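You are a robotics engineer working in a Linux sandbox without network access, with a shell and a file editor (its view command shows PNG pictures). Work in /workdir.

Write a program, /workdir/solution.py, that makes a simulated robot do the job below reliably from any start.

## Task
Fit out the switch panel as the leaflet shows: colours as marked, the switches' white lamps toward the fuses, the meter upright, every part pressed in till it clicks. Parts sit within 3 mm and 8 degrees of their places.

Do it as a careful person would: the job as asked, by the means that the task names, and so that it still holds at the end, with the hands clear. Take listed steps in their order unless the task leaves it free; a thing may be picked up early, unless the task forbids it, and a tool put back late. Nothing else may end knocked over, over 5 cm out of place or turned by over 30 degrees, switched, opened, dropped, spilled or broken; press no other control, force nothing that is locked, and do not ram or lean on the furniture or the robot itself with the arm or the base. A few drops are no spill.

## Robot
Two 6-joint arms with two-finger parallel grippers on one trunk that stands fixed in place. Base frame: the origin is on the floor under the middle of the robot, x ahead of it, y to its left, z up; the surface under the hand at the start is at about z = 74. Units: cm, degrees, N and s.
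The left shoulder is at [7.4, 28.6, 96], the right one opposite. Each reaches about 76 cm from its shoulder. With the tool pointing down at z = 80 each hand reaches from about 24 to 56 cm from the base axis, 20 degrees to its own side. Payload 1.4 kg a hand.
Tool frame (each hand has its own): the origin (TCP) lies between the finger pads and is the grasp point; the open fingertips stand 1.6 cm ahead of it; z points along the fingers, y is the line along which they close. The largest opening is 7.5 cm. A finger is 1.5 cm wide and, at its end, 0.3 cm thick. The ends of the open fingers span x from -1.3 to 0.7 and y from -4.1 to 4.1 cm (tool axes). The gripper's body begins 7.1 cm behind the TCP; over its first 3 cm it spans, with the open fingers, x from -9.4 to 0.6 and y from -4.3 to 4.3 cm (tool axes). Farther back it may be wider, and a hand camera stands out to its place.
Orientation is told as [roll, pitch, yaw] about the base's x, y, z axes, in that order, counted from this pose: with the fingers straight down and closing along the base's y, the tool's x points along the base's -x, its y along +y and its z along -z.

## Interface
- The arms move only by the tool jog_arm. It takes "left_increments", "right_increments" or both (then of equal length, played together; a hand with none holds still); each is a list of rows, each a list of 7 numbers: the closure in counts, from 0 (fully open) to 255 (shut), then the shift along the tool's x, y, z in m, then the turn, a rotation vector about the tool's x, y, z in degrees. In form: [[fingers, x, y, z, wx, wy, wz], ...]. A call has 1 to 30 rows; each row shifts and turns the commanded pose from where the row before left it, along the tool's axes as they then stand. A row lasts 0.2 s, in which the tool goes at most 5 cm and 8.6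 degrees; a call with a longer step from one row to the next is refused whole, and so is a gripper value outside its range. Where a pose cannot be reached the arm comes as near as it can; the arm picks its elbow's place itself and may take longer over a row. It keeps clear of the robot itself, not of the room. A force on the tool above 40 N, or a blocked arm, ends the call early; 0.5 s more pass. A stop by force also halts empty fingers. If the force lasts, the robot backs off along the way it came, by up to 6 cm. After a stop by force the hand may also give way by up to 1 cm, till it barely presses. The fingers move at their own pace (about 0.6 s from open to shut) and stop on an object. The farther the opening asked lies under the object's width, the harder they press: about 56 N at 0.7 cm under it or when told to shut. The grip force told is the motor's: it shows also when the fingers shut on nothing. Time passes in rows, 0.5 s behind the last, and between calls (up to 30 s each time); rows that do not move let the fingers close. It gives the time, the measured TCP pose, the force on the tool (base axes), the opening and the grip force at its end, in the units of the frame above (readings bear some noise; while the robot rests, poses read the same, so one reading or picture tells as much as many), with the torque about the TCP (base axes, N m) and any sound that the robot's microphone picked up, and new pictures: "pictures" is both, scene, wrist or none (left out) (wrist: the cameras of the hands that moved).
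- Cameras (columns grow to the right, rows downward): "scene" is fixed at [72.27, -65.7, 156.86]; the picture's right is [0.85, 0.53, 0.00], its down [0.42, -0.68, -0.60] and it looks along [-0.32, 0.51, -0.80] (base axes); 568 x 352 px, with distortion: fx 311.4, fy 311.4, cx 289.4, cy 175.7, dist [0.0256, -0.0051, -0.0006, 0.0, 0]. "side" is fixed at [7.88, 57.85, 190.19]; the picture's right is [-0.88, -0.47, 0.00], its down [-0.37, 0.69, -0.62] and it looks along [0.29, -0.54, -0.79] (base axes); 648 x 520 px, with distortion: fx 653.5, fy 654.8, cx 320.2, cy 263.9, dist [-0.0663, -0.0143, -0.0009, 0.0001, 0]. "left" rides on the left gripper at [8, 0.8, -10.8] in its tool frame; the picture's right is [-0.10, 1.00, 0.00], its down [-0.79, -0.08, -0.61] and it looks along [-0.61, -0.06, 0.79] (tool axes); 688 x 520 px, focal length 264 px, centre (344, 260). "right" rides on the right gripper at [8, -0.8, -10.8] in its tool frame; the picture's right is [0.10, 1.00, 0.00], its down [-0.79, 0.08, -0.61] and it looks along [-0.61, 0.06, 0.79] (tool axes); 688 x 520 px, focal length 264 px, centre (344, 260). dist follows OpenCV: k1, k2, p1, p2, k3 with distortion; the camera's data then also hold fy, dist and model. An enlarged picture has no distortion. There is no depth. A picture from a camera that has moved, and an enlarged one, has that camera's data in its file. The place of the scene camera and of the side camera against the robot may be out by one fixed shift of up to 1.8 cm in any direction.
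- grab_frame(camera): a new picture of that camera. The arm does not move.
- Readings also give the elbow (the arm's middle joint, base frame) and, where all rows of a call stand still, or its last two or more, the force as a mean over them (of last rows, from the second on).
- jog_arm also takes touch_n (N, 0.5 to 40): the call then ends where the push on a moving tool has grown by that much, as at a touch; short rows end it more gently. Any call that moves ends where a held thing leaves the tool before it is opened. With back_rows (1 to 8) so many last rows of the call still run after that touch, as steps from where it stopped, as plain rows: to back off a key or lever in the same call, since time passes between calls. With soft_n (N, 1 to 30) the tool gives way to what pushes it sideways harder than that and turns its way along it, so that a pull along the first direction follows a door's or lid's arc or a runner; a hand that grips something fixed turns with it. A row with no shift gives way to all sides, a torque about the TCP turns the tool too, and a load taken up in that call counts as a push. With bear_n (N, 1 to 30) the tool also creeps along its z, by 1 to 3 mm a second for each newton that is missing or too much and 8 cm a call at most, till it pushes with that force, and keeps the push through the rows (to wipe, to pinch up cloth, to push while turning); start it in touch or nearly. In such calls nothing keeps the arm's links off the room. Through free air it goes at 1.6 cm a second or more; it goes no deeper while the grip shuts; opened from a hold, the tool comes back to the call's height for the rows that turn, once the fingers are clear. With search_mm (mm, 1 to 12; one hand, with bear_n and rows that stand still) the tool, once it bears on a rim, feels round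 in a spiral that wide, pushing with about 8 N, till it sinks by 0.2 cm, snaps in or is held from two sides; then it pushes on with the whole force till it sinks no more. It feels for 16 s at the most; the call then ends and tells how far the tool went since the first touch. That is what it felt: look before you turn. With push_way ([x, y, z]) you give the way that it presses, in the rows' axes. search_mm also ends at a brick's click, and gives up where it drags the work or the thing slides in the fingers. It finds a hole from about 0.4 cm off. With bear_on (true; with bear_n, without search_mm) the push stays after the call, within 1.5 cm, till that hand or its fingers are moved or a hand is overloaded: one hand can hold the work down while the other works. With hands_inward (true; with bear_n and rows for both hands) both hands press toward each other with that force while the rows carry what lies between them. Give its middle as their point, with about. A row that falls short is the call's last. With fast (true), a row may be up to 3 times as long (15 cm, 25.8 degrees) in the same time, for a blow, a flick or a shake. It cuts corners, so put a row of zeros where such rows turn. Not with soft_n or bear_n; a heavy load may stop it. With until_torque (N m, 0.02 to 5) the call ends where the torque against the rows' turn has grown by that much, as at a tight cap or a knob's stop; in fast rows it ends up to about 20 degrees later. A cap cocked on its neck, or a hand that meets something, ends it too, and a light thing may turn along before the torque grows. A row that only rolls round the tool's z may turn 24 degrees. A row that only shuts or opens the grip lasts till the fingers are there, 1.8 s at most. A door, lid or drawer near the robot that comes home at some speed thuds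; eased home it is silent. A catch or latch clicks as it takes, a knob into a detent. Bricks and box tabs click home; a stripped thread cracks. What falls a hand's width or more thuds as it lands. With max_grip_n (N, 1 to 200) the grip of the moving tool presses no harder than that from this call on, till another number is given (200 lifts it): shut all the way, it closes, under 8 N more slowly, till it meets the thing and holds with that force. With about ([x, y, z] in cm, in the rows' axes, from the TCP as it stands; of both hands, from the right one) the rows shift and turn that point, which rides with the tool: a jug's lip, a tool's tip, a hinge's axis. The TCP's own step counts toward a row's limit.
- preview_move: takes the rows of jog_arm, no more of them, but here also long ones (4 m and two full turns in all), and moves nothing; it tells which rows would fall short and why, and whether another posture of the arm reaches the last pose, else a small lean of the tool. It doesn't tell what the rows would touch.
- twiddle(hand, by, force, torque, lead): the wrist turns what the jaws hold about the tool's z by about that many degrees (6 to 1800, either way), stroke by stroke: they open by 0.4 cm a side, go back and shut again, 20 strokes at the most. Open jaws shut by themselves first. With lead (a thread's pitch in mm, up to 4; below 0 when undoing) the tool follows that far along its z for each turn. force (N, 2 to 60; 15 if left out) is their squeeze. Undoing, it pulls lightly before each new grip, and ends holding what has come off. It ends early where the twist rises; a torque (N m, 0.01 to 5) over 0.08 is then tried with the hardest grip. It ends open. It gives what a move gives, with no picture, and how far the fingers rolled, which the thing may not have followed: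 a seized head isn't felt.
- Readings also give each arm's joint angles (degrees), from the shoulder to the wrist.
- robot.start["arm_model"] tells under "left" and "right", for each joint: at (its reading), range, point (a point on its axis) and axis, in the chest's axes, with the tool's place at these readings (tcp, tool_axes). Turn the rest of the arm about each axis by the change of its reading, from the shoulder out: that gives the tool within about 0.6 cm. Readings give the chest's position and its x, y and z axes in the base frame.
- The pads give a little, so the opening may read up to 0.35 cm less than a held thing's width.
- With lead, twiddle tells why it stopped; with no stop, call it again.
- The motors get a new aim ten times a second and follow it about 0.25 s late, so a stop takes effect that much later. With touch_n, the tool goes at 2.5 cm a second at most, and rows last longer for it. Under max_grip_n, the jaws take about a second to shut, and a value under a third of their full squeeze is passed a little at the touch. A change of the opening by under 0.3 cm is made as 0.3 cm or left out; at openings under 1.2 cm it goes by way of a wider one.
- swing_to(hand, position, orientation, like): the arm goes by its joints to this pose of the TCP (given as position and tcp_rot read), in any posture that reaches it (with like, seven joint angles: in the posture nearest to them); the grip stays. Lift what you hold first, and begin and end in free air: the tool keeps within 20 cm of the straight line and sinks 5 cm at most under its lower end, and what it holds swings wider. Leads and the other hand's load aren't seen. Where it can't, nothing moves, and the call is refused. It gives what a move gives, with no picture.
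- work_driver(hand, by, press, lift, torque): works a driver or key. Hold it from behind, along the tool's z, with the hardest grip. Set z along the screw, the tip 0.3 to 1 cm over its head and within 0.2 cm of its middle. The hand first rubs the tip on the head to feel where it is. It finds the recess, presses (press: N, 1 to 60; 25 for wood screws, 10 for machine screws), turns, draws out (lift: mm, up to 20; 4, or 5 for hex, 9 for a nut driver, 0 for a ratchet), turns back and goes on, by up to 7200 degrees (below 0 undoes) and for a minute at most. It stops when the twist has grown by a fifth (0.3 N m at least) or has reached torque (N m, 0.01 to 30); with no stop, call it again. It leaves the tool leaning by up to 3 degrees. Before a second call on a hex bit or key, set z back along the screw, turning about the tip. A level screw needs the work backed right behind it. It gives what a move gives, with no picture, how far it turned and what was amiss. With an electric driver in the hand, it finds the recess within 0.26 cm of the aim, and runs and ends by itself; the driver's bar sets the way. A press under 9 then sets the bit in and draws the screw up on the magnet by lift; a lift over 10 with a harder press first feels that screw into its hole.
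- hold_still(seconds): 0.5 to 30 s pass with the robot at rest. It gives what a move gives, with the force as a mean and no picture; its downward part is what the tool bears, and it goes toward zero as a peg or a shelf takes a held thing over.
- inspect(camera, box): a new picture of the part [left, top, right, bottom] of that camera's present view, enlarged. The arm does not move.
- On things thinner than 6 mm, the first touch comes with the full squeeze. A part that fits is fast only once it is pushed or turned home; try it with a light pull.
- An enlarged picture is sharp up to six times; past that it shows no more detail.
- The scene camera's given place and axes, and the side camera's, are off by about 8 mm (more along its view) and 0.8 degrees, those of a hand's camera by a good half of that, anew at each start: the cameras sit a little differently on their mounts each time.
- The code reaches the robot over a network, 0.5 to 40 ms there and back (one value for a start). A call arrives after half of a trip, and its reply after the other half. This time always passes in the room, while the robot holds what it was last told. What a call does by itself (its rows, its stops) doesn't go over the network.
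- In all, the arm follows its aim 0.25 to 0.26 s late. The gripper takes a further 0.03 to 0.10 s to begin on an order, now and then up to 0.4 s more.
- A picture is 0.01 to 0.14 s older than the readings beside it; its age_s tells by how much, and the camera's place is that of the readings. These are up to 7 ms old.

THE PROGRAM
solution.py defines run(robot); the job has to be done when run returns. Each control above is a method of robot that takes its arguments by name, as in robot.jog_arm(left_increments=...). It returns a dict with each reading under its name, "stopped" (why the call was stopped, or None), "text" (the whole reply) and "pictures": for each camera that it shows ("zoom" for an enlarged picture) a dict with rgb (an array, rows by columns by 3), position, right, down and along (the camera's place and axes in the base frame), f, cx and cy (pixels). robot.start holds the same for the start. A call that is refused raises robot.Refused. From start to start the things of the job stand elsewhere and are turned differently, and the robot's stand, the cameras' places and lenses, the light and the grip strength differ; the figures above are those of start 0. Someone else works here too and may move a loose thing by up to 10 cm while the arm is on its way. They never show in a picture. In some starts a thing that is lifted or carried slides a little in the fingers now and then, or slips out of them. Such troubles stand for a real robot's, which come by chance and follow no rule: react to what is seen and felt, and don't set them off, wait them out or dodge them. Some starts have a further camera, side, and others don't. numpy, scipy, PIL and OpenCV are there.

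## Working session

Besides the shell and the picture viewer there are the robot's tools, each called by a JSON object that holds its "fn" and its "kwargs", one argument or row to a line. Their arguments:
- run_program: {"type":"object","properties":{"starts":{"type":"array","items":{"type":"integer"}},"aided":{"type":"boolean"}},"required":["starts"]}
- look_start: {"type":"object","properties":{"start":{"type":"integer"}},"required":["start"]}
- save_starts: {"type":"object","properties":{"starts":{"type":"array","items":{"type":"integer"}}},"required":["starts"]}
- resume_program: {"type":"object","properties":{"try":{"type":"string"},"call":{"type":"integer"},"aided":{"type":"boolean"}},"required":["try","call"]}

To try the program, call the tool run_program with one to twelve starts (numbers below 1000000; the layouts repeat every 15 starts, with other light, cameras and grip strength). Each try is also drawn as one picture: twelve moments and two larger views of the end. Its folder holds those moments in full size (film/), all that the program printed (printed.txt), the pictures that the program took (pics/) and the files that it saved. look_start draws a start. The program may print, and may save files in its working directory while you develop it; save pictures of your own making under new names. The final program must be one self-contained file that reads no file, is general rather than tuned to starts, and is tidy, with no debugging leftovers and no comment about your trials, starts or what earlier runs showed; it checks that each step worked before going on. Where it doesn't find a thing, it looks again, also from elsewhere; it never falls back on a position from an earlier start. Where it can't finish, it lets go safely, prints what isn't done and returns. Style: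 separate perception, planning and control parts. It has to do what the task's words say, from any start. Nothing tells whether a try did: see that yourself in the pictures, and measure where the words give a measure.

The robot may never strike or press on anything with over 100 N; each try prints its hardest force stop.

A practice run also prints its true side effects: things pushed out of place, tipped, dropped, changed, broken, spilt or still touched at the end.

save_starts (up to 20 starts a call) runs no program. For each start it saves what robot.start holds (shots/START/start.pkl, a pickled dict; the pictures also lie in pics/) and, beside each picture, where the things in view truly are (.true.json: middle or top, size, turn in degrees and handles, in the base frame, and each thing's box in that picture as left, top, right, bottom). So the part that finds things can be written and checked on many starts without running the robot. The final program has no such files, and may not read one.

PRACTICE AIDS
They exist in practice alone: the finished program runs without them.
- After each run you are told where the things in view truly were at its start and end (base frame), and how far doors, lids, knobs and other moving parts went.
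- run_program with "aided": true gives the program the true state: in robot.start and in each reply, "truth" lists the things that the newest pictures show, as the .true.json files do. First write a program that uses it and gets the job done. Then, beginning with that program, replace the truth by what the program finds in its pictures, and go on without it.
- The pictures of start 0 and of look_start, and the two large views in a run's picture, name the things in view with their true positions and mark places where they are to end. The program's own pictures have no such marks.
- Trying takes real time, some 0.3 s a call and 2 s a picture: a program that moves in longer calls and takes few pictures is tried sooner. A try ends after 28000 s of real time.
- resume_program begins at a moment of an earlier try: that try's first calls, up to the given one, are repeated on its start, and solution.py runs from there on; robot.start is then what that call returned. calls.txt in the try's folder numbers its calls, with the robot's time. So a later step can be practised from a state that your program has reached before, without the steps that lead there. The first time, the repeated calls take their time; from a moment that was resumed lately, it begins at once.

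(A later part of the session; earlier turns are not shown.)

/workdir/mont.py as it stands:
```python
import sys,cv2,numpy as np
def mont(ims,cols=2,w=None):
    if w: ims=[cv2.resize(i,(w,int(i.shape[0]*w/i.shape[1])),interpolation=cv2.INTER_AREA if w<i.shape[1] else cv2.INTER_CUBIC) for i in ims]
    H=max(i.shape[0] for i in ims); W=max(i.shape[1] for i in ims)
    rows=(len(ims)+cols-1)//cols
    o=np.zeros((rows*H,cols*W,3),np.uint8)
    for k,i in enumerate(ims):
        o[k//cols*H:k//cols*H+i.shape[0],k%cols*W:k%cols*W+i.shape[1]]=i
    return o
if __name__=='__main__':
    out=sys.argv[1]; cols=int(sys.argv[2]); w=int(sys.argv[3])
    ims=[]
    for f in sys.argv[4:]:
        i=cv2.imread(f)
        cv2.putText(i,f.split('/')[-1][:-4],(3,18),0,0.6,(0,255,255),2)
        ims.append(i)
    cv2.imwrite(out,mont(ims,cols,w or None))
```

View /tmp/m.png

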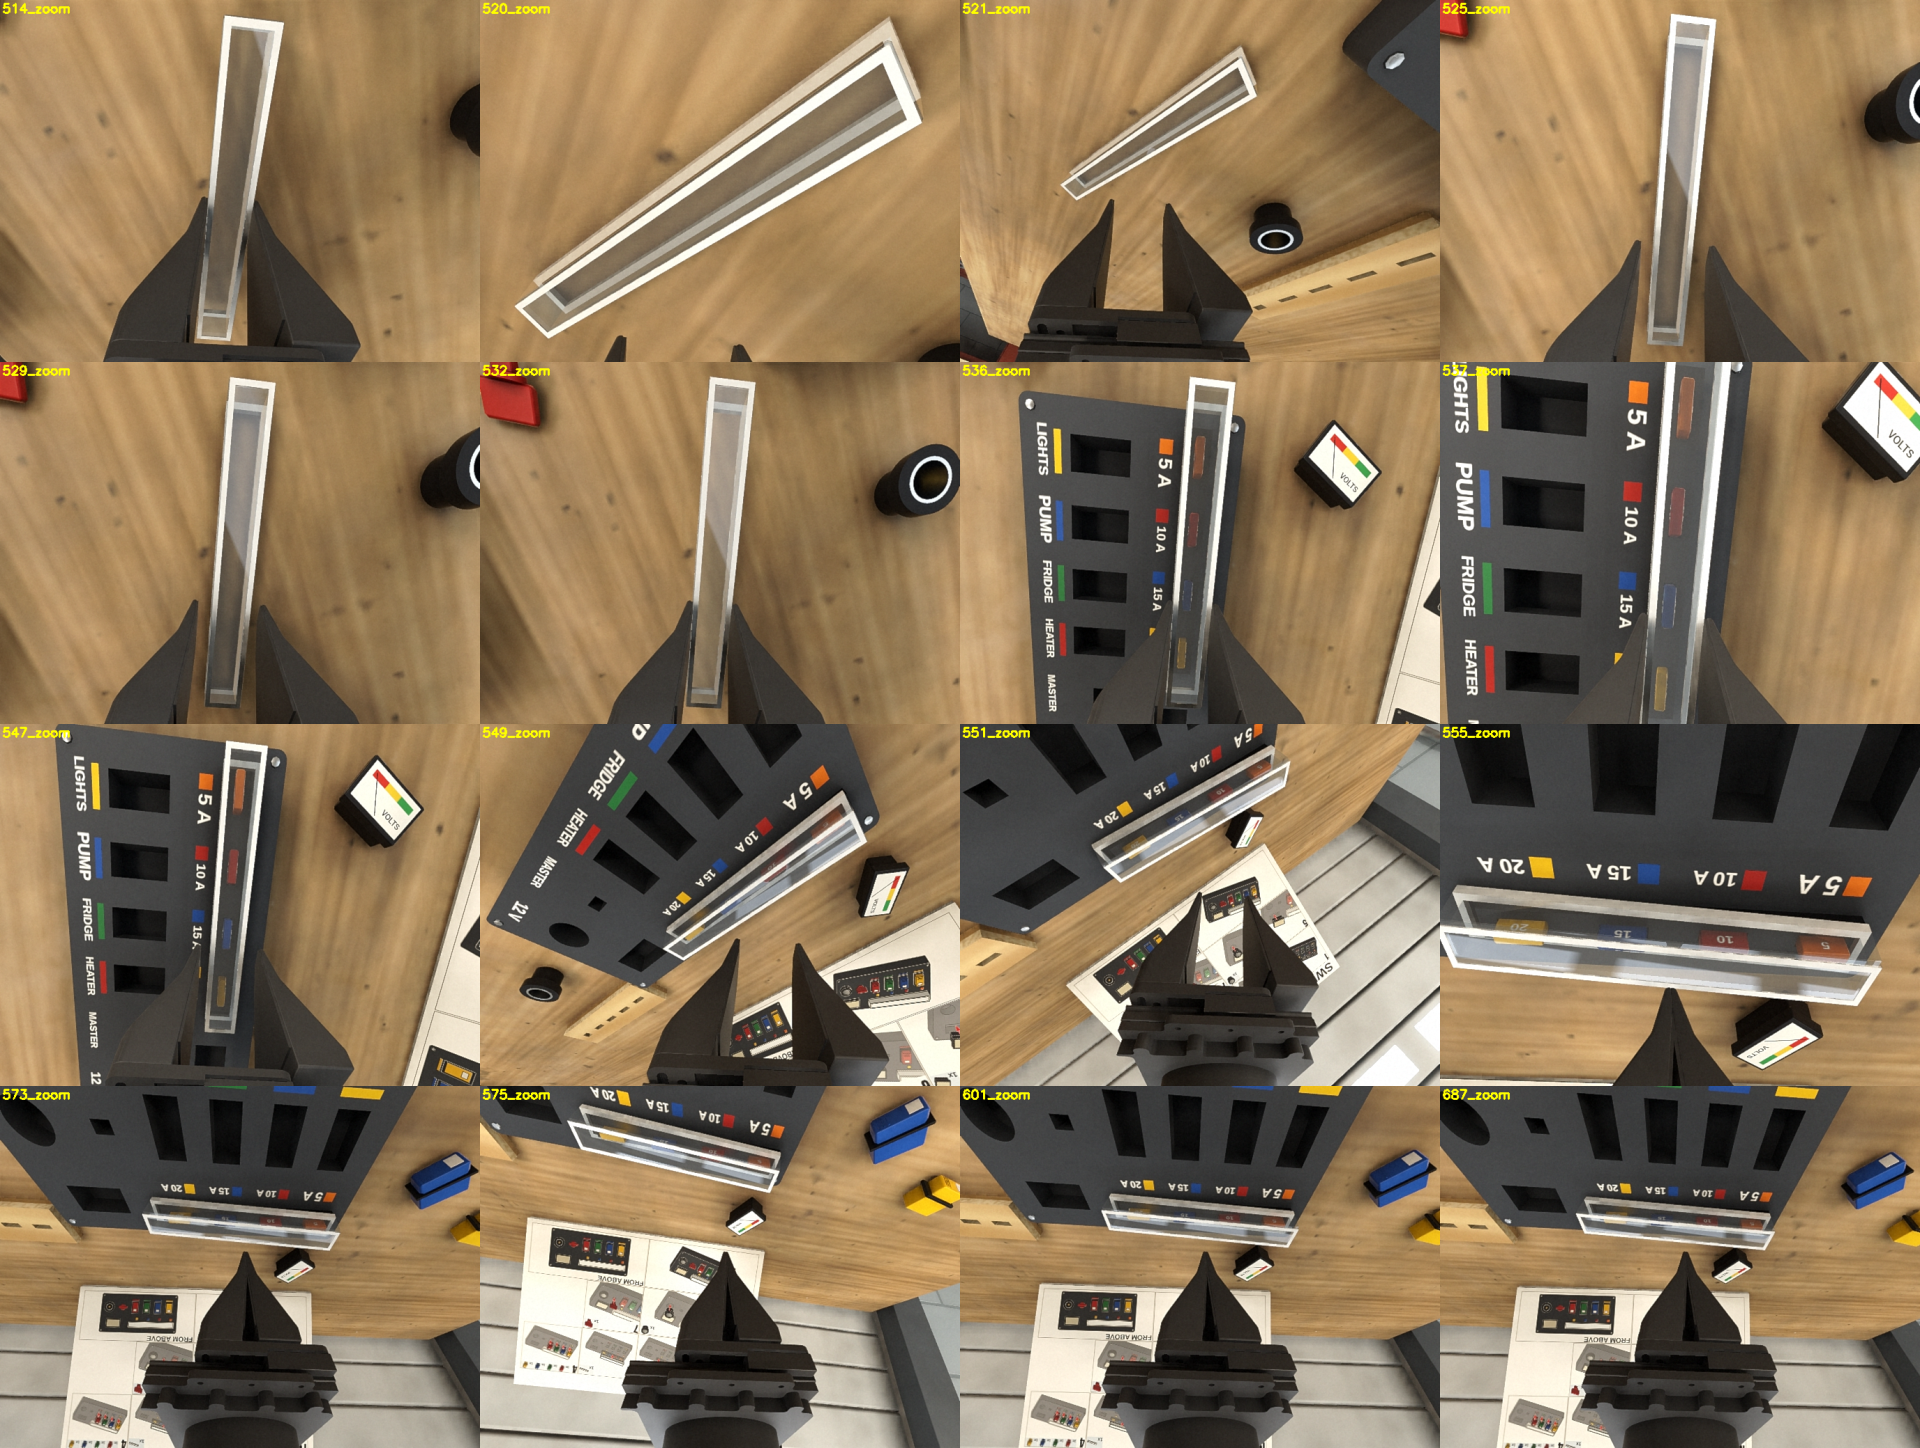

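```bash
cd /workdir && cat src/e_vision.py; cat runs/032_start53/pics/549_zoom.json; cat dev/dv.py | head -40; cat build.py
```

```text
# =============================================================================================
# Perception: pictures, colours, and the fitting of shapes
# =============================================================================================

# Tints, told by log(red / green) and log(blue / green) against the bench's wood:
# direction and its tolerance in degrees, and the strength from which the tint counts.
TINTS = {"red": (0, 28, 0.5), "orange": (-60, 17, 0.45), "yellow": (-90, 11, 0.5),
         "green": (198, 28, 0.45), "blue": (126, 24, 0.8)}
NEUTRAL = np.array([-0.2, 0.33])
WOOD = np.array([190.0, 152.0, 106.0])


def wood_colour(rgb):
    hsv = cv2.cvtColor(rgb, cv2.COLOR_RGB2HSV)
    wooden = cv2.inRange(hsv, (9, 60, 70), (25, 180, 255)) > 0
    return np.median(rgb[wooden], axis=0) if wooden.mean() > 0.1 else WOOD


def level(colour, logs):
    """A measure that is higher on things of this colour than around them."""
    red, green, blue = np.moveaxis(logs, -1, 0)
    if colour in TINTS:
        way = np.radians(TINTS[colour][0])
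        return (red - green) * np.cos(way) + (blue - green) * np.sin(way)
    if colour in ("black", "hole"):
        return -np.maximum(np.maximum(red, green - 0.2), blue - 0.55)
    if colour == "white":
        return np.minimum(np.minimum(red + 0.55, green + 0.35), blue)
    if colour == "timber":
        return 2 * green
    return 2 * (blue - 0.6 * red)


def likeness(colour, logs):
    """From 0 to 1: how surely a pixel has this colour."""
    red, green, blue = np.moveaxis(logs, -1, 0)
    tint = np.stack([red - green, blue - green], axis=-1)
    if colour in TINTS:
        way, tolerance, strength = TINTS[colour]
        off = np.abs((heading(tint) - way + 180) % 360 - 180)
        return (ramp(level(colour, logs), 0.6 * strength, 1.4 * strength)
                * ramp(off, 1.4 * tolerance, 0.6 * tolerance))
    grey = ramp(np.linalg.norm(tint - NEUTRAL, axis=-1), 0.36, 0.2)
    if colour == "hole":
        return ramp(level(colour, logs), 0.8, 1.3)
    if colour == "black":
        darkness = level(colour, logs)
        return np.maximum(ramp(darkness, 1.0, 1.4), grey * ramp(darkness, 0.3, 0.7))
    if colour == "timber":
        return ramp(np.linalg.norm(tint, axis=-1), 0.25, 0.12) * ramp(green, -0.9, -0.5)
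    return grey * (ramp(green, -0.4, 0.0) if colour == "white" else ramp(green, -0.9, -0.5))


class View:
    """A picture, its camera's pose, and the convex bodies that may hide things in it."""

    def __init__(self, rgb, lens, camera, wood, blinds=()):
        self.rgb, self.lens, self.camera, self.wood = rgb, lens, camera, wood
        self.blinds = list(blinds)
        self.eye = camera[:3, 3]
        self.size = np.array(rgb.shape[1::-1])

    def with_blinds(self, blinds):
        return View(self.rgb, self.lens, self.camera, self.wood, self.blinds + list(blinds))

    def logs(self, rgb):
        """Colours against the wood's. Red burns out first on warm colours; it then counts like green."""
        red, green, blue = np.moveaxis(np.log(rgb + 12.0) - np.log(self.wood + 12.0), -1, 0)
        burnt = (rgb[..., 0] > 246) & (blue < green)
        return np.stack([np.where(burnt, np.maximum(red, green), red), green, blue], axis=-1)

    def project(self, points):
        local = apply(inv(self.camera), points)
        return local[..., :2] / np.maximum(local[..., 2:], 1e-3) * self.lens[0, 0] + self.lens[:2, 2]

    def rays(self, pixels):
        flat = (np.asarray(pixels, float) - self.lens[:2, 2]) / self.lens[0, 0]
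        return unit(np.concatenate([flat, np.ones_like(flat[..., :1])], -1) @ self.camera[:3, :3].T)

    def on_level(self, pixels, height):
        """Where these pixels' rays meet a level plane."""
        rays = self.rays(pixels)
        return self.eye + rays * ((height - self.eye[2]) / np.minimum(rays[..., 2:], -1e-3))

    def shows(self, points, border=2.0, grown=0.1):
        pixels = self.project(points)
        seen = np.all((pixels > border) & (pixels < self.size - 1 - border), axis=-1)
        for planes in self.blinds:
            seen &= ray_entry(planes, self.eye, points, grown) > 1
        return seen

    def sample(self, pixels):
        pixels = pixels.astype(np.float32)
        if not hasattr(self, "smooth"):
            self.smooth = cv2.GaussianBlur(self.rgb.astype(np.float32), (0, 0), 0.7)
        return cv2.remap(self.smooth, pixels[..., 0], pixels[..., 1], cv2.INTER_LINEAR,
                         borderMode=cv2.BORDER_REPLICATE)


def outline_points(shape, T, view):
    """The points of the shape's outlines that the view shows, with tangent, outward way, colour."""
    eye = apply(inv(T), view.eye)
    ray = unit(shape.core - eye)
    kept = np.nonzero(np.sum(ray * shape.first, axis=1) * np.sum(ray * shape.second, axis=1) < 0)[0]
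    along, owner, colour = shape.along[kept], shape.owner[kept], shape.colour[kept]
    outward = unit(np.cross(along, ray[kept]))
    first, second = shape.first[kept], shape.second[kept]
    outward *= np.sign(np.sum(outward * (first + second), axis=1, keepdims=True))
    face = np.where(np.sum(outward * (first - second), axis=1, keepdims=True) > 0, first, second)
    points = shape.core[kept] + shape.bevel[kept, None] * face
    seen = view.shows(apply(T, points)) & (np.abs(np.sum(along * ray[kept], axis=1)) < 0.99)
    for number, prism in enumerate(shape.prisms):
        if not prism.flat:
            hidden = ray_entry(prism.planes, eye, points, -0.015) < 1
            merged = np.isfinite(ray_entry(prism.planes, eye, points + 0.05 * outward))
            merged &= (colour == prism.colour) & ~shape.printed[kept]
            seen &= (owner == number) | ~(hidden | merged)
    return points[seen], along[seen], outward[seen], colour[seen]


def find_edges(shape, T, view, reach):
    """Looks across the shape's outlines, up to reach cm to each side, for the picture's edges.

    Gives the outline points, their pixel normals, the pixels found, the pixels per cm there,
    and whether an edge was found.
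    """
    points, along, outward, colour = outline_points(shape, T, view)
    if not len(points):
        return points, np.zeros((0, 2)), np.zeros((0, 2)), np.zeros(0), np.zeros(0, bool)
    pixels = view.project(apply(T, points))
    tangent = unit(view.project(apply(T, points + 0.01 * along)) - pixels)
    normal = (view.project(apply(T, points + 0.01 * outward)) - pixels) / 0.01
    normal -= tangent * np.sum(normal * tangent, axis=1, keepdims=True)
    scale, normal = np.linalg.norm(normal, axis=1), unit(normal)
    step = np.maximum(reach * scale / 14, 0.5)
    places = np.arange(-18, 19)
    lines = pixels[:, None] + (step[:, None] * places)[..., None] * normal[:, None]
    rgb = sum(view.sample(lines + side * tangent[:, None]) for side in (-1.5, 0, 1.5)) / 3
    logs = view.logs(rgb)
    levels = np.zeros(rgb.shape[:2])
    for name in set(colour):
        levels[colour == name] = level(name, logs[colour == name])
    fall = -gaussian_filter1d(levels, 1.6, axis=1, order=1)
    contrast = np.linalg.norm(gaussian_filter1d(rgb, 1.4, axis=1, order=1), axis=2)
    fall[colour == "metal"] = np.abs(fall[colour == "metal"])       # it may mirror light or dark
    merit = np.sqrt(np.clip(fall, 0, None) * contrast) * np.exp(-0.5 * (places / 14) ** 2)
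    rough = merit.argmax(axis=1)
    best = np.where(np.abs(places - places[rough, None]) <= 3, contrast, -1).argmax(axis=1)
    best = np.clip(best, 1, len(places) - 2)
    rows = np.arange(len(points))
    before, peak, after = (contrast[rows, best + k] for k in (-1, 0, 1))
    fine = np.clip(0.5 * (before - after) / np.minimum(before - 2 * peak + after, -1e-6), -1, 1)
    found = (peak >= np.maximum(before, after)) & (peak > 1.2) & (fall[rows, rough] > 0.02)
    found &= np.abs(places[best]) < 16
    return points, normal, pixels + ((places[best] + fine) * step)[:, None] * normal, scale, found


class Fit:
    """A fitted pose, its information matrix, and the share of the outlines that bear it out."""

    def __init__(self, T, information, share, count):
        self.pose, self.information, self.share, self.count = T, information, share, count


def fit_shape(shape, guess, views, spread, reaches=(0.4, 0.25, 0.12, 0.07, 0.05), expected=None,
              axes=np.eye(3)):
    """Moves the shape till its outlines lie on the views' edges.

    spread tells how far the pose may lie from the expected one: degrees about the axes, then cm
    along them at the shape's centre. A seventh unknown takes up the swelling of bright or dark
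    things by blur, which would otherwise pass for distance.
    """
    expected = guess if expected is None else expected
    basis = block_diag(axes, axes, 1)
    prior = basis @ np.diag(1 / np.r_[spread, 0.5] ** 2) @ basis.T
    T, swelling = guess, 0.0
    for reach in reaches:
        edges = [find_edges(shape, T, view, reach) for view in views]
        for _ in range(3):
            centre = apply(T, shape.centre)
            rows, misses, scales = [], [], []
            for view, (points, normal, pixels, scale, found) in zip(views, edges):
                world = apply(T, points[found])
                local = apply(inv(view.camera), world)
                normal, depth = normal[found], local[:, 2:]
                slope = np.c_[normal, -np.sum(normal * local[:, :2], axis=1) / depth[:, 0]]
                slope = slope * view.lens[0, 0] / depth @ view.camera[:3, :3].T
                rows.append(np.c_[np.radians(np.cross(world - centre, slope)), slope,
                                  np.ones(len(world))])
                misses.append(np.sum((pixels[found] - view.project(world)) * normal, axis=1))
                scales.append(scale[found])
            rows, misses, scales = map(np.concatenate, (rows, misses, scales))
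            noises = np.hypot(0.6, (0.008 + reach / 8) * scales)
            misses -= swelling
            weight = 1 / (noises ** 2 + misses ** 2) / 4
            information = rows.T @ (weight[:, None] * rows)
            strayed = np.r_[rotvec(T[:3, :3] @ expected[:3, :3].T),
                            centre - apply(expected, shape.centre), swelling]
            step = np.linalg.solve(information + prior, rows.T @ (weight * misses) - prior @ strayed)
            T, swelling = about(centre, nudge(step[:6])) @ T, swelling + step[6]
    count = sum(len(found) for *_, found in edges)
    coupling = information[:6, 6]
    information = information[:6, :6] - np.outer(coupling, coupling) / (information + prior)[6, 6]
    return Fit(T, information, np.sum(np.abs(misses) < np.hypot(1.2, 0.045 * scales)) / max(count, 1), count)


class Patch(View):
    """The part of a view around a point, as a camera aimed at that point would show it."""

    def __init__(self, view, point, radius, density):
        half = int(radius * density) + 1
        focal = density * np.linalg.norm(point - view.eye)
        axes = align(view.camera[:3, 2], point - view.eye) @ view.camera[:3, :3]
        lens = np.array([[focal, 0, half], [0, focal, half], [0, 0, 1]])
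        super().__init__(np.zeros((2 * half + 1,) * 2 + (3,)), lens, pose(axes, view.eye), view.wood)
        grid = np.stack(np.meshgrid(*[np.arange(2 * half + 1)] * 2), axis=-1).reshape(-1, 2)
        points = self.eye + self.rays(grid) * focal / density
        self.rgb = view.sample(view.project(points).reshape(*self.size, 2))
        self.clear = view.shows(points).reshape(self.size).astype(np.float32)
        self.maps = {}

    def likeness(self, colour):
        if colour not in self.maps:
            self.maps[colour] = likeness(colour, self.logs(self.rgb)).astype(np.float32) * self.clear
        return self.maps[colour]

    def paint(self, shape, T):
        """For each colour the pixels where the shape would show it, and the rim around them all."""
        height = apply(inv(T), self.eye)[2]
        names = sorted(set(shape.colour))
        canvas = np.zeros(self.size, np.uint8)
        for prism in sorted(shape.prisms, key=lambda p: (
                -abs(height - np.clip(height, p.bottom, p.top)), p.flat == (height > p.top))):
            pixels = np.clip(self.project(apply(T, prism.vertices)), -2000, 2000)
            cv2.fillConvexPoly(canvas, cv2.convexHull(np.round(pixels * 8).astype(np.int32)),
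                               names.index(prism.colour) + 1, shift=3)
        rim = (cv2.dilate(canvas, np.ones((7, 7))) > 0) & (canvas == 0)
        return {name: canvas == number + 1 for number, name in enumerate(names)}, rim

    def terms(self, shape, T):
        """Pairs of evidence and mask; their products add up to the support for this pose."""
        masks, rim = self.paint(shape, T)
        terms = [(2 * self.likeness(name) - 0.7 * self.clear - 0.3, mask)
                 for name, mask in masks.items()]
        return terms + [(-self.likeness(shape.prisms[0].colour), rim)]

    def support(self, shape, T):
        """How well the colours bear the pose out, from -1 to 1, and the share of it in sight."""
        terms = self.terms(shape, T)
        body = np.any([mask for _, mask in terms[:-1]], axis=0)
        in_sight = self.clear[body].sum()
        total = sum((evidence * self.clear)[mask].sum() for evidence, mask in terms)
        return total / max(in_sight, 1), in_sight / max(body.sum(), 1)

    def slide(self, shape, T):
        """The level shift of the shape that the colours bear out best, and the support for it."""
        terms = self.terms(shape, T)
        left, top, width, height = cv2.boundingRect(terms[-1][1].astype(np.uint8))
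        if not width:
            return -np.inf, T
        window = np.s_[top:top + height, left:left + width]
        total = sum(cv2.matchTemplate(evidence, mask[window].astype(np.float32), cv2.TM_CCORR)
                    for evidence, mask in terms if mask.any())
        _, best, _, corner = cv2.minMaxLoc(total)
        centre = apply(T, shape.centre)
        moved = self.on_level(self.project(centre) + corner - [left, top], centre[2])
        return best, shift(moved - centre) @ T


def patch_for(shape, view, point, slack, fineness=1.0):
    return Patch(view, point, 1.15 * shape.radius + slack, fineness * max(24 / shape.radius, 6))


def rough_poses(shape, rests, view, near, slack, count=4):
    """The likeliest few unlike poses of a shape that rests on a level top close to a point."""
    patch = patch_for(shape, view, near + EZ * (apply(rests[0], shape.centre)[2]), slack)
    step = 12 if shape.radius < 5 else 4
    tried = []
    for rest, yaw in itertools.product(rests, range(0, 360, step)):
        tried.append(patch.slide(shape, shift(near) @ turn(EZ, yaw) @ rest))
    chosen = []
    for _, T in sorted(tried, key=lambda item: -item[0]):
        if len(chosen) < count and all(np.linalg.norm(rotvec(T[:3, :3].T @ other[:3, :3])) > 2.5 * step
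                                       for other in chosen):
            chosen.append(T)
    return chosen
{"position": [43.61, -4.9, 94.45], "right": [0.5511, 0.8314, 0.071], "down": [0.4666, -0.3775, 0.7999], "along": [0.6918, -0.4076, -0.596], "f": 363.1, "cx": 402.5, "cy": 357.7, "age_s": 0.028}import sys; sys.path.insert(0,'/workdir/dev'); sys.path.insert(0,'/workdir')
from sol import *
import pickle,json,time
from mont import mont
np.set_printoptions(precision=2,suppress=True,linewidth=170)
def lens(p): return np.array([[p['f'],0,p['cx']-.5],[0,p['f'],p['cy']-.5],[0,0,1]])
def draw(view,items,txt='',crop=True,reach=0.06):
    im=cv2.resize(view.rgb[:,:,::-1],None,fx=2,fy=2,interpolation=cv2.INTER_LINEAR);allp=[]
    for shape,T in items:
        pts,n,px,sc,f=find_edges(shape,T,view,reach)
        if not len(pts): continue
        u=view.project(apply(T,pts));allp.append(u)
        for a,b,g in zip(u,px,f):
            ok=g and np.linalg.norm(a-b)<1.5
            cv2.circle(im,tuple(np.round((a*2+.5)*8).astype(int)),14,(0,255,0) if ok else (255,0,255),-1,cv2.LINE_AA,3)
    if crop and allp:
        u=np.concatenate(allp)*2;c=(u.min(0)+u.max(0))/2;r=int(np.ptp(u,axis=0).max()*.6+20)
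        M=np.array([[1,0,r-c[0]],[0,1,r-c[1]]]);im=cv2.warpAffine(im,M,(2*r,2*r));im=cv2.resize(im,(500,500),interpolation=cv2.INTER_AREA)
    cv2.putText(im,txt,(3,20),0,.65,(0,255,255),2)
    return im
def save(ims,cols=4,w=400,name='a'): cv2.imwrite(f'/workdir/v/{name}.png',mont(ims,cols,w))
import glob,sys
parts=[open(f).read().strip('\n') for f in sorted(glob.glob('/workdir/src/*.py'))]
text='\n\n\n'.join(parts)+'\n'
open('/workdir/dev/sol.py','w').write(text)
if len(sys.argv)>1:
    extra=''.join('\n\n'+open(f).read() for f in sys.argv[1:] if f!='final')
    open('/workdir/solution.py','w').write(text+extra)
print(len(text.split('\n')),'lines')
```

```bash
cd /workdir && cat runs/032_start63/printed.txt; ls runs/032_start63/pics | grep png | sort -n | tr '\n' ' ' | head -c 2500
```

```text
Setback: the orange fuse does not stand in its place
Setback: the orange fuse is not to be seen
Setback: the orange fuse is not to be seen
Setback: the orange fuse is not to be seen
Not done: orange fuse, fuse cover
000_left.png 000_right.png 000_scene.png 000_side.png 007_left.png 008_zoom.png 010_zoom.png 014_right.png 015_zoom.png 016_zoom.png 018_right.png 023_left.png 024_zoom.png 028_zoom.png 031_zoom.png 035_zoom.png 038_zoom.png 042_zoom.png 045_zoom.png 049_zoom.png 053_zoom.png 057_zoom.png 062_right.png 063_zoom.png 064_zoom.png 068_zoom.png 069_zoom.png 073_zoom.png 076_zoom.png 079_zoom.png 083_zoom.png 086_zoom.png 090_zoom.png 093_zoom.png 097_zoom.png 100_left.png 103_left.png 106_right.png 109_right.png 111_right.png 112_zoom.png 113_zoom.png 115_zoom.png 116_zoom.png 117_zoom.png 118_zoom.png 119_zoom.png 120_zoom.png 121_zoom.png 126_left.png 127_zoom.png 128_zoom.png 129_zoom.png 130_zoom.png 133_left.png 134_zoom.png 138_right.png 139_zoom.png 140_zoom.png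 144_right.png 145_zoom.png 148_zoom.png 152_zoom.png 156_zoom.png 161_zoom.png 165_zoom.png 171_zoom.png 176_zoom.png 180_zoom.png 184_zoom.png 189_zoom.png 190_zoom.png 195_zoom.png 200_zoom.png 201_zoom.png 206_zoom.png 208_zoom.png 211_zoom.png 217_zoom.png 219_zoom.png 223_zoom.png 226_right.png 228_zoom.png 230_right.png 231_zoom.png 234_right.png 235_zoom.png 238_right.png 239_zoom.png 242_left.png 243_zoom.png 247_right.png 251_left.png 253_left.png 254_zoom.png 259_right.png 261_right.png 265_left.png 267_left.png 272_right.png 275_right.png 278_right.png 283_right.png 285_zoom.png 287_right.png 288_zoom.png 290_right.png 291_zoom.png 294_right.png 295_zoom.png 299_left.png 300_zoom.png 303_right.png 307_left.png 309_left.png 310_zoom.png 315_right.png 317_right.png 321_left.png 322_zoom.png 324_left.png 329_right.png 332_right.png 335_right.png 339_right.png 341_zoom.png 344_right.png 345_zoom.png 347_right.png 348_zoom.png 351_right.png 352_zoom.png 355_left.png 356_zoom.png 359_right.png 364_left.png 366_left.png 367_zoom.png 371_right.png 373_right.png 378_left.png 379_zoom.png 381_left.png 385_right.png 388_right.png 391_right.png 396_right.png 398_zoom.png 402_zoom.png 407_zoom.png 411_zoom.png 415_zoom.png 421_zoom.png 425_zoom.png 429_zoom.png 433_zoom.png 437_zoom.png 438_zoom.png 443_zoom.png 448_zoom.png 452_zoom.png 462_zoom.png 466_zoom.png 471_zoom.png 475_zoom.png 478_zoom.png 483_zoom.png 488_zoom.png 491_zoom.png 495_zoom.png 500_zoom.png 501_zoom.png 507_zoom.png 512_zoom.png 516_zoom.png 529_zoom.png 530_zoom.png 534_zoom.png 538_zoom.png 542_zoom.png 546_zoom.png 551_zoom.png 556_zoom.png 558_zoom.png 563_zoom.png 567_zoom.png 568_zoom.png 573_zoom.png 578_zoom.png 58
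```

```bash
cd /workdir && P=runs/032_start63/pics && python3 mont.py /tmp/m.png 4 480 $P/{184,189,190,195,200,201,206,208,211,217,219,223,228,231,235,243}_zoom.png
```

```text
(no output)
```

View /tmp/m.png

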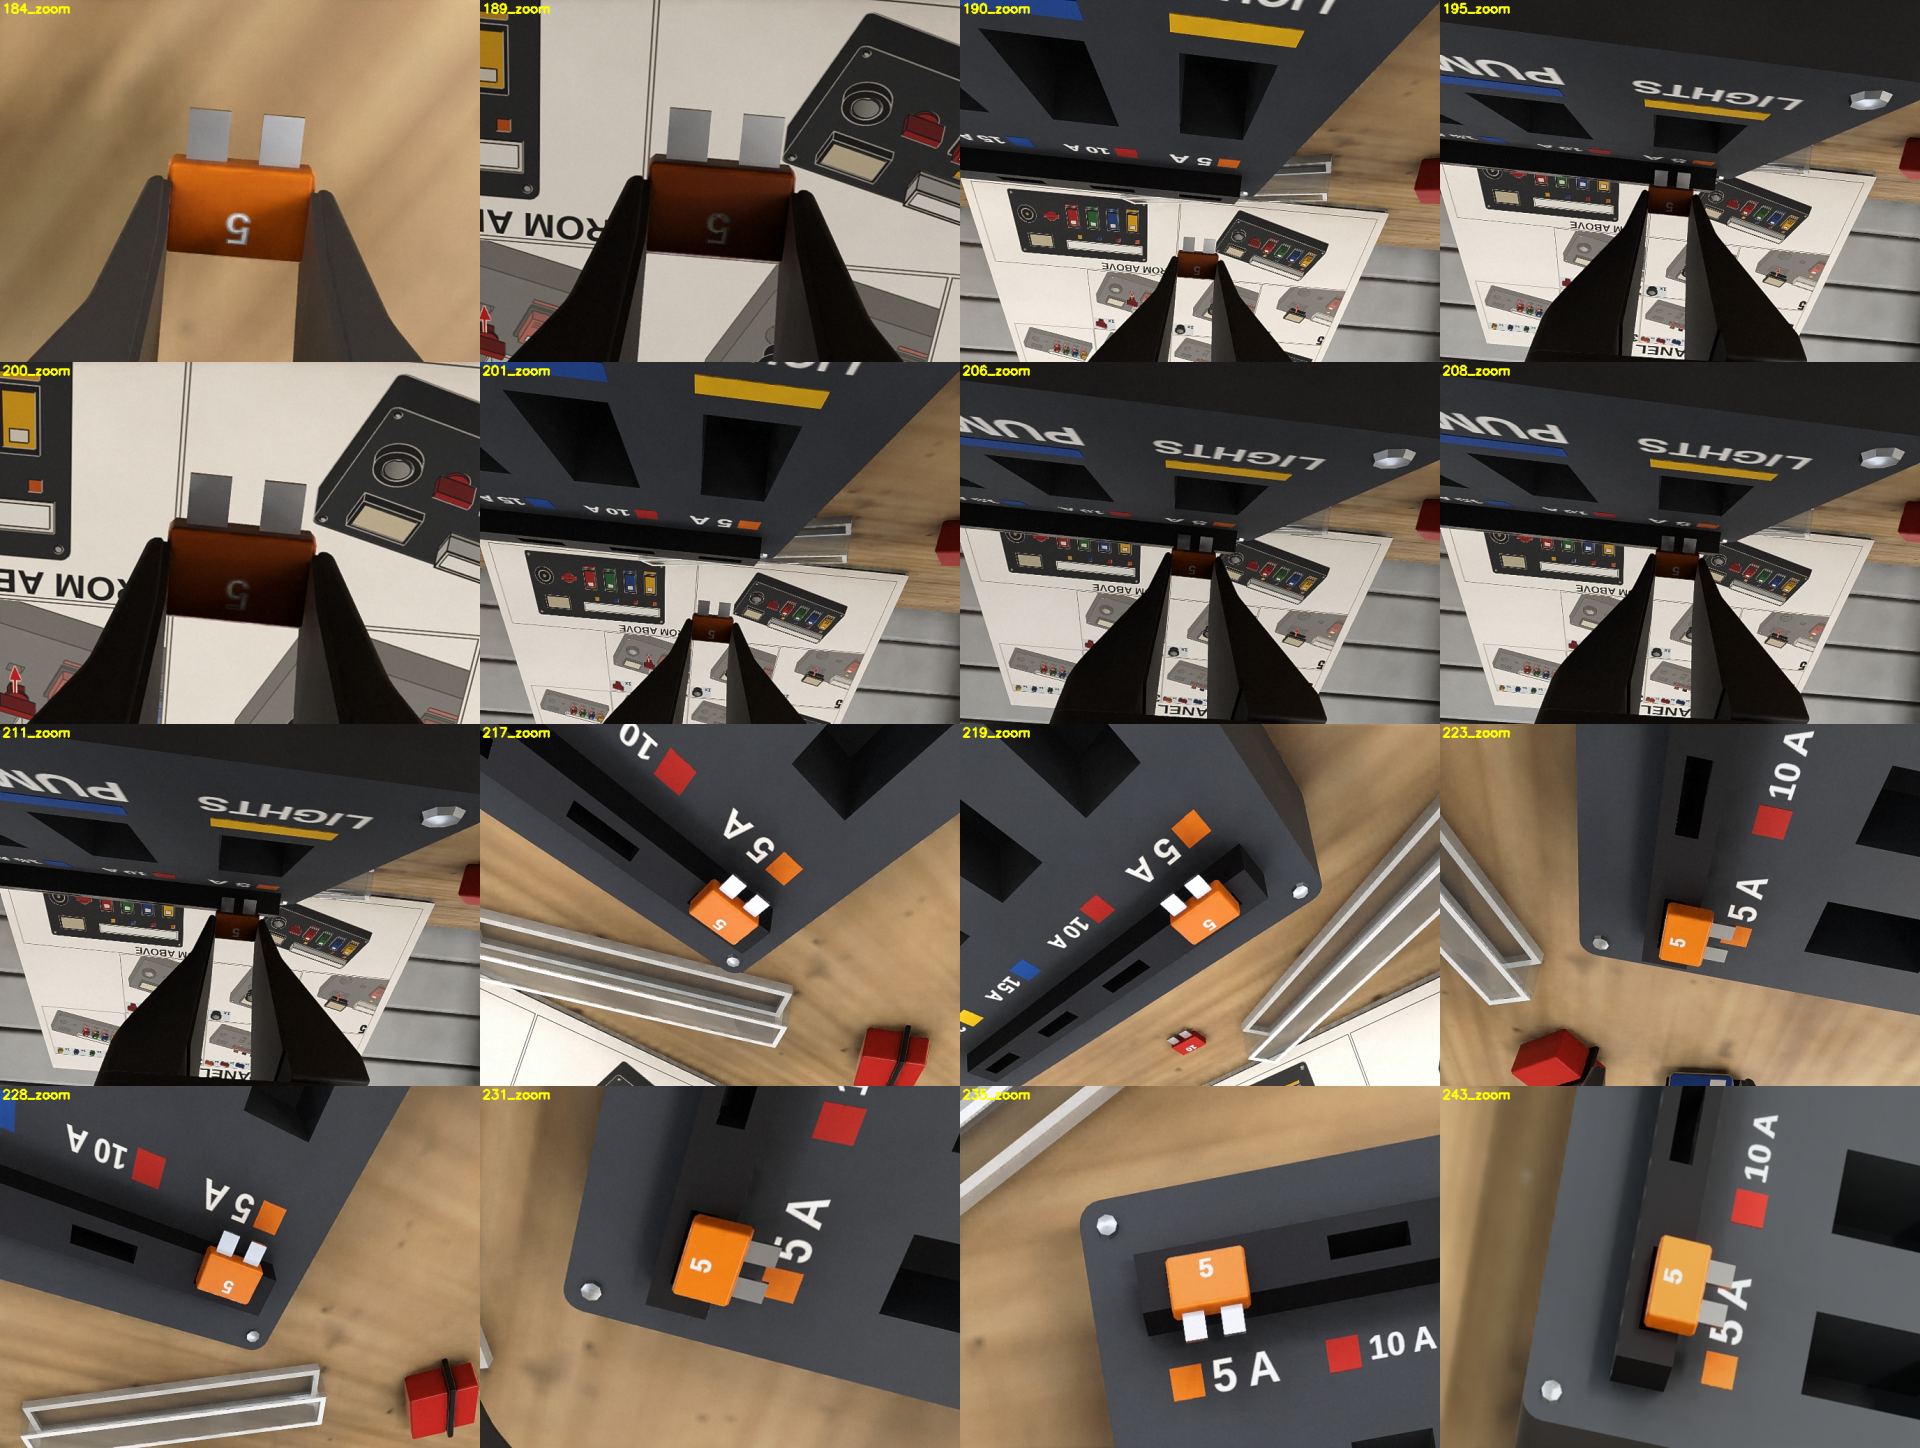

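```bash
cd /workdir; cat src/f2_finding.py | head -60; cat dev/spy.py; cat dev/lg.sh; cat src/c_models.py | sed -n 1,111p
```

```text
# =============================================================================================
# Perception: finding things on the bench
# =============================================================================================

MAP_STEP = 0.25
MAP_X, MAP_Y = np.arange(20, 92, MAP_STEP), np.arange(-74, 60, MAP_STEP)


def map_points(height):
    return np.stack(np.broadcast_arrays(MAP_X[:, None], MAP_Y, height), axis=-1)


def level_map(view, height, blinds=()):
    """The view's colours on a level grid over the bench, and where the view shows that grid."""
    points = map_points(height)
    seen = view.with_blinds(blinds).shows(points.reshape(-1, 3), grown=0.4).reshape(points.shape[:2])
    return view.logs(view.sample(np.clip(view.project(points), -9, 9999))), seen


def find_panel(shape, view):
    """The fit of the panel, as far as it is fitted out, in a wide view; or None."""
    logs, seen = level_map(view, TABLE + PANEL_HEIGHT)
    dark = likeness("black", logs) * seen * (MAP_X[:, None] > 28) * (MAP_X[:, None] < 72)
    dark = cv2.GaussianBlur(dark.astype(np.float32), (0, 0), 5 / MAP_STEP)
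    near = map_points(TABLE)[np.unravel_index(dark.argmax(), dark.shape)]
    fits = [fit_shape(shape, guess, [view], [5, 5, 8, 3, 3, 3], (1.5, 1, 0.7, 0.4, 0.25, 0.15))
            for guess in rough_poses(shape, [shift(PANEL_HEIGHT * EZ)], view, near, 7, count=3)]
    best = max(fits, key=lambda fit: fit.share * (fit.count > 150))
    return best if best.share > 0.5 and best.count > 150 else None


def best_placement(evidence, pattern, radius, yaws):
    """The pose on the bench at which a pattern of weights, a function of x and y, scores best."""
    line = np.arange(-radius, radius + MAP_STEP / 2, MAP_STEP)
    grid = np.stack(np.broadcast_arrays(line[:, None], line, 0), axis=-1)
    placements = []
    for yaw in yaws:
        x, y, _ = np.moveaxis(grid @ rot(yaw * EZ), -1, 0)
        weights = pattern(x, y).astype(np.float32)
        scores = cv2.filter2D(evidence.astype(np.float32), -1, weights, borderType=cv2.BORDER_CONSTANT)
        cell = np.unravel_index(scores.argmax(), scores.shape)
        placements.append((scores[cell], pose(rot(yaw * EZ), [MAP_X[cell[0]], MAP_Y[cell[1]], TABLE])))
    return max(placements, key=lambda placement: placement[0])


def find_leaflet(views):
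    """The pose of the leaflet, from where its front meets the wood in wide views; or None."""
    logs, seen = map(np.array, zip(*[level_map(view, TABLE) for view in views]))
    bare = (likeness("timber", logs) * seen).max(axis=0)
    depth, _, width = LEAFLET.high

    def pattern(x, y):
        inside = (np.abs(x + depth - 2) < 2) & (np.abs(y) < width)
        around = (np.abs(x + depth - 0.5) < 3.5) & (np.abs(y) < width + 3) & ~inside
        return around / around.sum() - inside / inside.sum()

    score, T = best_placement((2 * bare - 1) * seen.any(axis=0), pattern, 28, np.arange(-45, 45, 1.0))
    return T @ turn(EX, 90) if score > 1.2 else None


import traceback,re
CAP=1900;SHOTS=[];T0=time.time();CLOCK=[0];KEEP=False;CALLS=[0];WAIT=[0]
def _draw(view,shape,T,txt):
    pts,n,px,sc,f=find_edges(shape,T,view,.06);im=np.ascontiguousarray(view.rgb[:,:,::-1]);u=view.project(apply(T,pts)) if len(pts) else []
    for a,b,g in zip(u,px,f): cv2.circle(im,tuple(np.round(a*8).astype(int)),10,(0,255,0) if g and np.linalg.norm(a-b)<2 else (255,0,255),-1,cv2.LINE_AA,3)
    cv2.putText(im,txt,(3,500),0,.8,(0,255,255),2);n=len(SHOTS);SHOTS.append(txt);cv2.imwrite(f'f{n:03d}.jpg',im,[1,80]);return n
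def _spy(name,viewarg,guess=None):
    f=globals()[name]
    def g(*a,**k):
        t=time.time();r=f(*a,**k);v=a[viewarg]
        if isinstance(r,Finding):
            d=twist_of(inv(a[guess])@r.pose) if guess else twist_of(inv(a[1]@r.kind.seat)@r.pose) if name[0] in 'ps' else np.r_[r.pose[2,:3],r.pose[:3,3]]
            n=_draw(v,r.kind.shape,r.pose,f'{name[:5]} {r.support:.2f} {r.share:.2f} {r.in_sight:.1f}');print(f'   f{n} {name[:5]} {r.kind.name} su{r.support:.2f} sh{r.share:.2f} in{r.in_sight:.1f}',d,'' if r.sure else 'UNSURE')
            if KEEP or not r.sure or r.share<.8: pickle.dump((name,r.kind.name,pack(v),[x for x in a if isinstance(x,np.ndarray)]),open(f'f{n:03d}.pkl','wb'))
        elif name=='near_panel':
            n=_draw(v,PANEL,a[0] if r is None else r,'panel');print(f'   f{n} panel','UNSURE' if r is None else twist_of(inv(a[0])@r))
            if r is None: pickle.dump((name,None,pack(v),[a[0]]),open(f'f{n:03d}.pkl','wb'))
        else:
            n=len(SHOTS);SHOTS.append(0);cv2.imwrite(f'f{n:03d}.jpg',v.rgb[:,:,::-1],[1,80]);print(f'   f{n} {name} none',[k.name for k in a[0]],a[2])
            pickle.dump((name,[k.name for k in a[0]],pack(v),a[2:]),open(f'f{n:03d}.pkl','wb'))
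        return r
    globals()[name]=g
_spy('track',2,1);_spy('held_finding',2,1);_spy('plugged_finding',2);_spy('stuck_finding',2);_spy('near_panel',1);_spy('recognise',1)
def stamp(): return f'[{CLOCK[0]:.0f}s c{CALLS[0]} r{time.time()-T0:.0f} p{time.process_time():.0f}]'
def _wrap(cls,name,info=lambda *a:'',after=None):
    f=getattr(cls,name)
    def g(self,*a,**k):
        if info: print(stamp(),name,info(self,*a))
        r=f(self,*a,**k)
        if after: print('   ->',after(self,r,*a))
        return r
    setattr(cls,name,g)
class Counted:
    def __init__(s,r): s._r=r
    def __getattr__(s,n):
        f=getattr(s._r,n)
        if n in('start','Refused'): return f
        def g(**k):
            if CALLS[0]>CAP: raise KeyboardInterrupt
            r=f(**k);CALLS[0]+=1;CLOCK[0]=r.get('time',CLOCK[0])
            x=[l[:150] for l in r['text'].split('\n') if l and not l.startswith(('left_','right_','chest','time','stops so')) and 'joints allow a turn' not in l]
            if x and (n=='jog_arm' or 'snap' in r['text']): print('   TEXT',x)
            return r
        return g
def state(J):
    sc=J.scene;nm=lambda d:{k.name:v for k,v in d.items()}
    return dict(panel=sc.panel,loose=nm(sc.loose),fitted=nm(sc.fitted),lost=nm(sc.lost),others=[sc.others.get(LEAFLET),sc.others.get(WOODEN_BLOCK)],surveyed=sc.surveyed,done=[k.name for k in J.done],active=J.lookout.active and J.lookout.active.hand,
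        arms={h:dict(errors=a.chain.errors,wood=a.wood,closure=a.closure,aim=a.aim,given=a.chain.given_mount,foot=a.chain.foot,grip=a.grip and (a.grip.kind.name,a.grip.pose,a.grip.width,a.grip.opening)) for h,a in J.arms.items()})
STATES={}
_att=Job.attempt
def _attempt(J,step,*a):
    STATES[CALLS[0]]=state(J);pickle.dump(STATES,open('states.pkl','wb'))
    def logged(*a):
        try: step(*a)
        except Exception as e:
            if not isinstance(e,Setback): print('EXCEPTION',traceback.format_exc())
            raise
    print(stamp(),'STEP',step.__name__,*[getattr(x,'name',x) for x in a])
    return _att(J,logged,*a)
Job.attempt=_attempt
_wrap(Job,'carry',lambda s,k,t:f'{k.name} {t.purpose} c{t.cost:.1f} {t.hand} w{t.width:.2f} lean{tilt_of(t.start@t.grasp):.0f}>{tilt_of(t.goal@t.grasp):.0f} at{t.start[:2,3]} to{t.goal[:2,3]} tip{apply(t.grasp,TIP)}')
_wrap(Job,'fit',None,lambda s,r,k:f'RESULT {k.name} done={k in s.done} proud={s.scene.fitted[k][2,3]-k.seat[2,3] if k in s.scene.fitted else 9:.2f} panel{s.scene.panel[:2,3]} {heading(s.scene.panel[:3,0]):.1f}')
_wrap(Handler,'pick',None,lambda s,r,a,k,t:f'picked open{a.opening:.2f} vs plan {twist_of(a.grip.pose@t.grasp)}')
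_wrap(Handler,'put_down');_wrap(Handler,'insert');_wrap(Handler,'drag',lambda s,k,t:f'{k.name} c{t.cost:.1f} {t.hand} {t.point} {t.way} lean{tilt_of(t.stance):.0f}')
_wrap(Handler,'enter',None,lambda s,r,a,m,w:f'enter {w.way[:2]} depth{r:.2f} rel{twist_of(inv(m)@a.tool@a.grip.pose)} lean{tilt_of(a.tool):.0f}')
_wrap(Lookout,'seek',lambda s,k,*a:f'{len(k)} {a}',lambda s,r,k,*a:f'missing {[x.name for x in k if x not in s.scene.loose]}')
_wrap(Lookout,'seek_panel');_wrap(Lookout,'survey_furniture',after=lambda s,r:[T[:2,3] for T in s.scene.others.values()])
PUSH=[]
_pt=Arm.pushing_tool
def _pt2(s,F,p):
    r=_pt(s,F,p);PUSH.append(f'{np.linalg.norm(F):.0f}:{apply(r,TIP)[2]:.2f}');return r
Arm.pushing_tool=_pt2
_bd=Arm.bear_down
def _bd2(s,t,p,tr):
    PUSH.clear();c=s.clicks
    try: _bd(s,t,p,tr)
    finally: print(f'   press {s.hand} lean{tilt_of(t.stance):.0f} str{t.strength:.0f} top{p[2]:.2f} travel{tr:.2f} clicks{s.clicks-c}',*PUSH)
Arm.bear_down=_bd2
_re=Arm.reach
def _re2(s,T,**k):
    _re(s,T,**k);m=apply(s.tool,TIP)-apply(T,TIP)
    if np.linalg.norm(m)>.2: print('   reach miss',m)
Arm.reach=_re2
_np=near_panel;_sp=Lookout.seek_panel
def _sp2(L,*a):
    global near_panel
    def both(P,v):
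        r=_np(P,v)
        if r is not None and len(L.scene.fitted)>5:
            f=find_panel(panel_with(tuple(L.scene.fitted)),View(v.rgb,v.lens,v.camera,v.wood,v.blinds[:5]));print('   findpanel',f and (round(f.share,2),f.count,twist_of(inv(r)@f.pose)))
        return r
    near_panel=both
    try: return _sp(L,*a)
    finally: near_panel=_np
Lookout.seek_panel=_sp2
_cal=calibrate;LASTCAL=[]
def calibrate(sightings,panel):
    r=_cal(sightings,panel);LASTCAL[:]=sightings
    if len(sightings)==20: pickle.dump([(s.chain.hand,s.q,s.in_camera,s.whitening) for s in sightings]+[{s.chain.hand:(s.chain.foot,s.chain.given_mount,s.chain.fingertips,s.chain.errors) for s in sightings},r],open('sightings.pkl','wb'));print('   calib miss',np.array([s.miss(r) for s in sightings]),r[:2,3])
    return r
_run=run
def run(robot):
    try: _run(Counted(robot))
    except KeyboardInterrupt: print('CAPPED')
    finally: print(stamp(),'END')
#!/bin/bash
# usage: dev/lg.sh run_dir [from-regex]
grep -v "^   TEXT \[\"\(left\|right\) joints allow a turn about the tool's z of: [^']*\"\(, 'stops so far: [^']*'\)\?\] None" runs/$1/log.txt | cut -c1-${W:-200} | sed -n "/${2:-.}/,\$p"
# =============================================================================================
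# Models of the things
# =============================================================================================


class Prism:
    """A convex outline drawn up from one height to another. Without thickness it is a print."""

    def __init__(self, colour, outline, bottom, top, bevel=0.0):
        self.colour, self.bottom, self.top, self.bevel = colour, bottom, top, bevel
        self.outline = np.asarray(outline, float)
        self.flat = bottom == top
        ring = np.c_[self.outline, np.zeros(len(outline))]
        self.vertices = np.r_[ring + bottom * EZ, ring + top * EZ]
        self.sides = unit(np.cross(np.roll(ring, -1, axis=0) - ring, EZ))
        self.planes = np.r_[np.c_[self.sides, -np.sum(self.sides * ring, axis=1)],
                            [[0, 0, -1, bottom], [0, 0, 1, -top]]]

    def moved(self, offset):
        x, y, z = offset
        return Prism(self.colour, self.outline + [x, y], self.bottom + z, self.top + z, self.bevel)

    def edges(self):
        """The ends of each edge's core line, and the normals of the faces that meet there."""
        count = len(self.sides)
        before = np.roll(self.sides, 1, axis=0)
        inward = (self.sides + before) / (1 + np.sum(self.sides * before, axis=1, keepdims=True))
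        low = self.vertices[:count] - self.bevel * (inward - EZ)
        high = self.vertices[count:] - self.bevel * (inward + EZ)
        for i in range(count):
            j = (i + 1) % count
            if self.flat:
                yield high[i], high[j], self.sides[i] + 1e3 * EZ, self.sides[i] - 1e3 * EZ
            else:
                yield high[i], high[j], self.sides[i], EZ
                yield low[i], low[j], self.sides[i], -EZ
                yield low[i], high[i], self.sides[i], before[i]


def block(colour, width, depth, bottom, top, at=(0, 0), bevel=0.0):
    outline = np.array([[-1, -1], [1, -1], [1, 1], [-1, 1]]) * [width / 2, depth / 2]
    return Prism(colour, outline + at, bottom, top, bevel)


def disc(colour, diameter, bottom, top, at=(0, 0), bevel=0.0):
    angles = np.radians(np.arange(0, 360, 9))
    outline = diameter / 2 * np.c_[np.cos(angles), np.sin(angles)]
    return Prism(colour, outline + at, bottom, top, bevel)


def frame(colour, width, depth, wall, bottom, top):
    return ([block(colour, width, wall, bottom, top, (0, s * (depth - wall) / 2)) for s in (-1, 1)]
            + [block(colour, wall, depth, bottom, top, (s * (width - wall) / 2, 0)) for s in (-1, 1)])


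class Shape:
    """A stack of prisms, with points spread along its edges for fitting it to pictures."""

    def __init__(self, prisms, spacing=0.16):
        self.prisms = prisms
        self.solids = [prism for prism in prisms if not prism.flat]
        self.vertices = np.concatenate([prism.vertices for prism in self.solids])
        self.low, self.high = self.vertices.min(axis=0), self.vertices.max(axis=0)
        self.centre = (self.low + self.high) / 2
        self.radius = np.linalg.norm(self.vertices - self.centre, axis=1).max()
        rows = []
        for number, prism in enumerate(prisms):
            for start, end, first, second in prism.edges():
                length = np.linalg.norm(end - start)
                count = int(np.clip(length / spacing, 1, 24))
                for part in (np.arange(count) + 1) / (count + 1):
                    rows.append([*start + part * (end - start), *unit(end - start), *first, *second,
                                 prism.bevel, number])
        rows = np.array(rows)
        self.core, self.along, self.first, self.second = np.split(rows[:, :12], 4, axis=1)
        self.bevel, self.owner = rows[:, 12], rows[:, 13].astype(int)
        self.colour = np.array([prism.colour for prism in prisms])[self.owner]
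        self.printed = np.array([prism.flat for prism in prisms])[self.owner]


def ray_entry(planes, eye, points, grown=0.0):
    """Share of the way from the eye to each point at which a convex body is met; inf if never."""
    start = planes[:, :3] @ eye + planes[:, 3] - grown
    slope = (points - eye) @ planes[:, :3].T
    slope[np.abs(slope) < 1e-9] = 1e-9
    share = -start / slope
    near = np.where(slope < 0, share, 0).max(axis=1, initial=0)
    far = np.where(slope > 0, share, np.inf).min(axis=1)
    return np.where(near < far, near, np.inf)


def depth_in(planes, points):
    """How deep each point lies in a convex body; below 0 outside it."""
    return -(np.asarray(points) @ planes[:, :3].T + planes[:, 3]).max(axis=-1)


def moved_planes(T, planes):
    normals = planes[:, :3] @ T[:3, :3].T
    return np.c_[normals, planes[:, 3] - normals @ T[:3, 3]]


def hull_planes(points):
    return np.unique(np.round(ConvexHull(points).equations, 5), axis=0)


def rest_pose(shape, down):
    """The shape on a level top, centred over the origin, on its stable face nearest to down."""
    planes = hull_planes(shape.vertices)
    face = planes[np.argmax(planes[:, :3] @ unit(down))]
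    T = pose(align(face[:3], -EZ), [0, 0, -face[3]])
    return shift(-apply(T, shape.centre) * [1, 1, 0]) @ T
```

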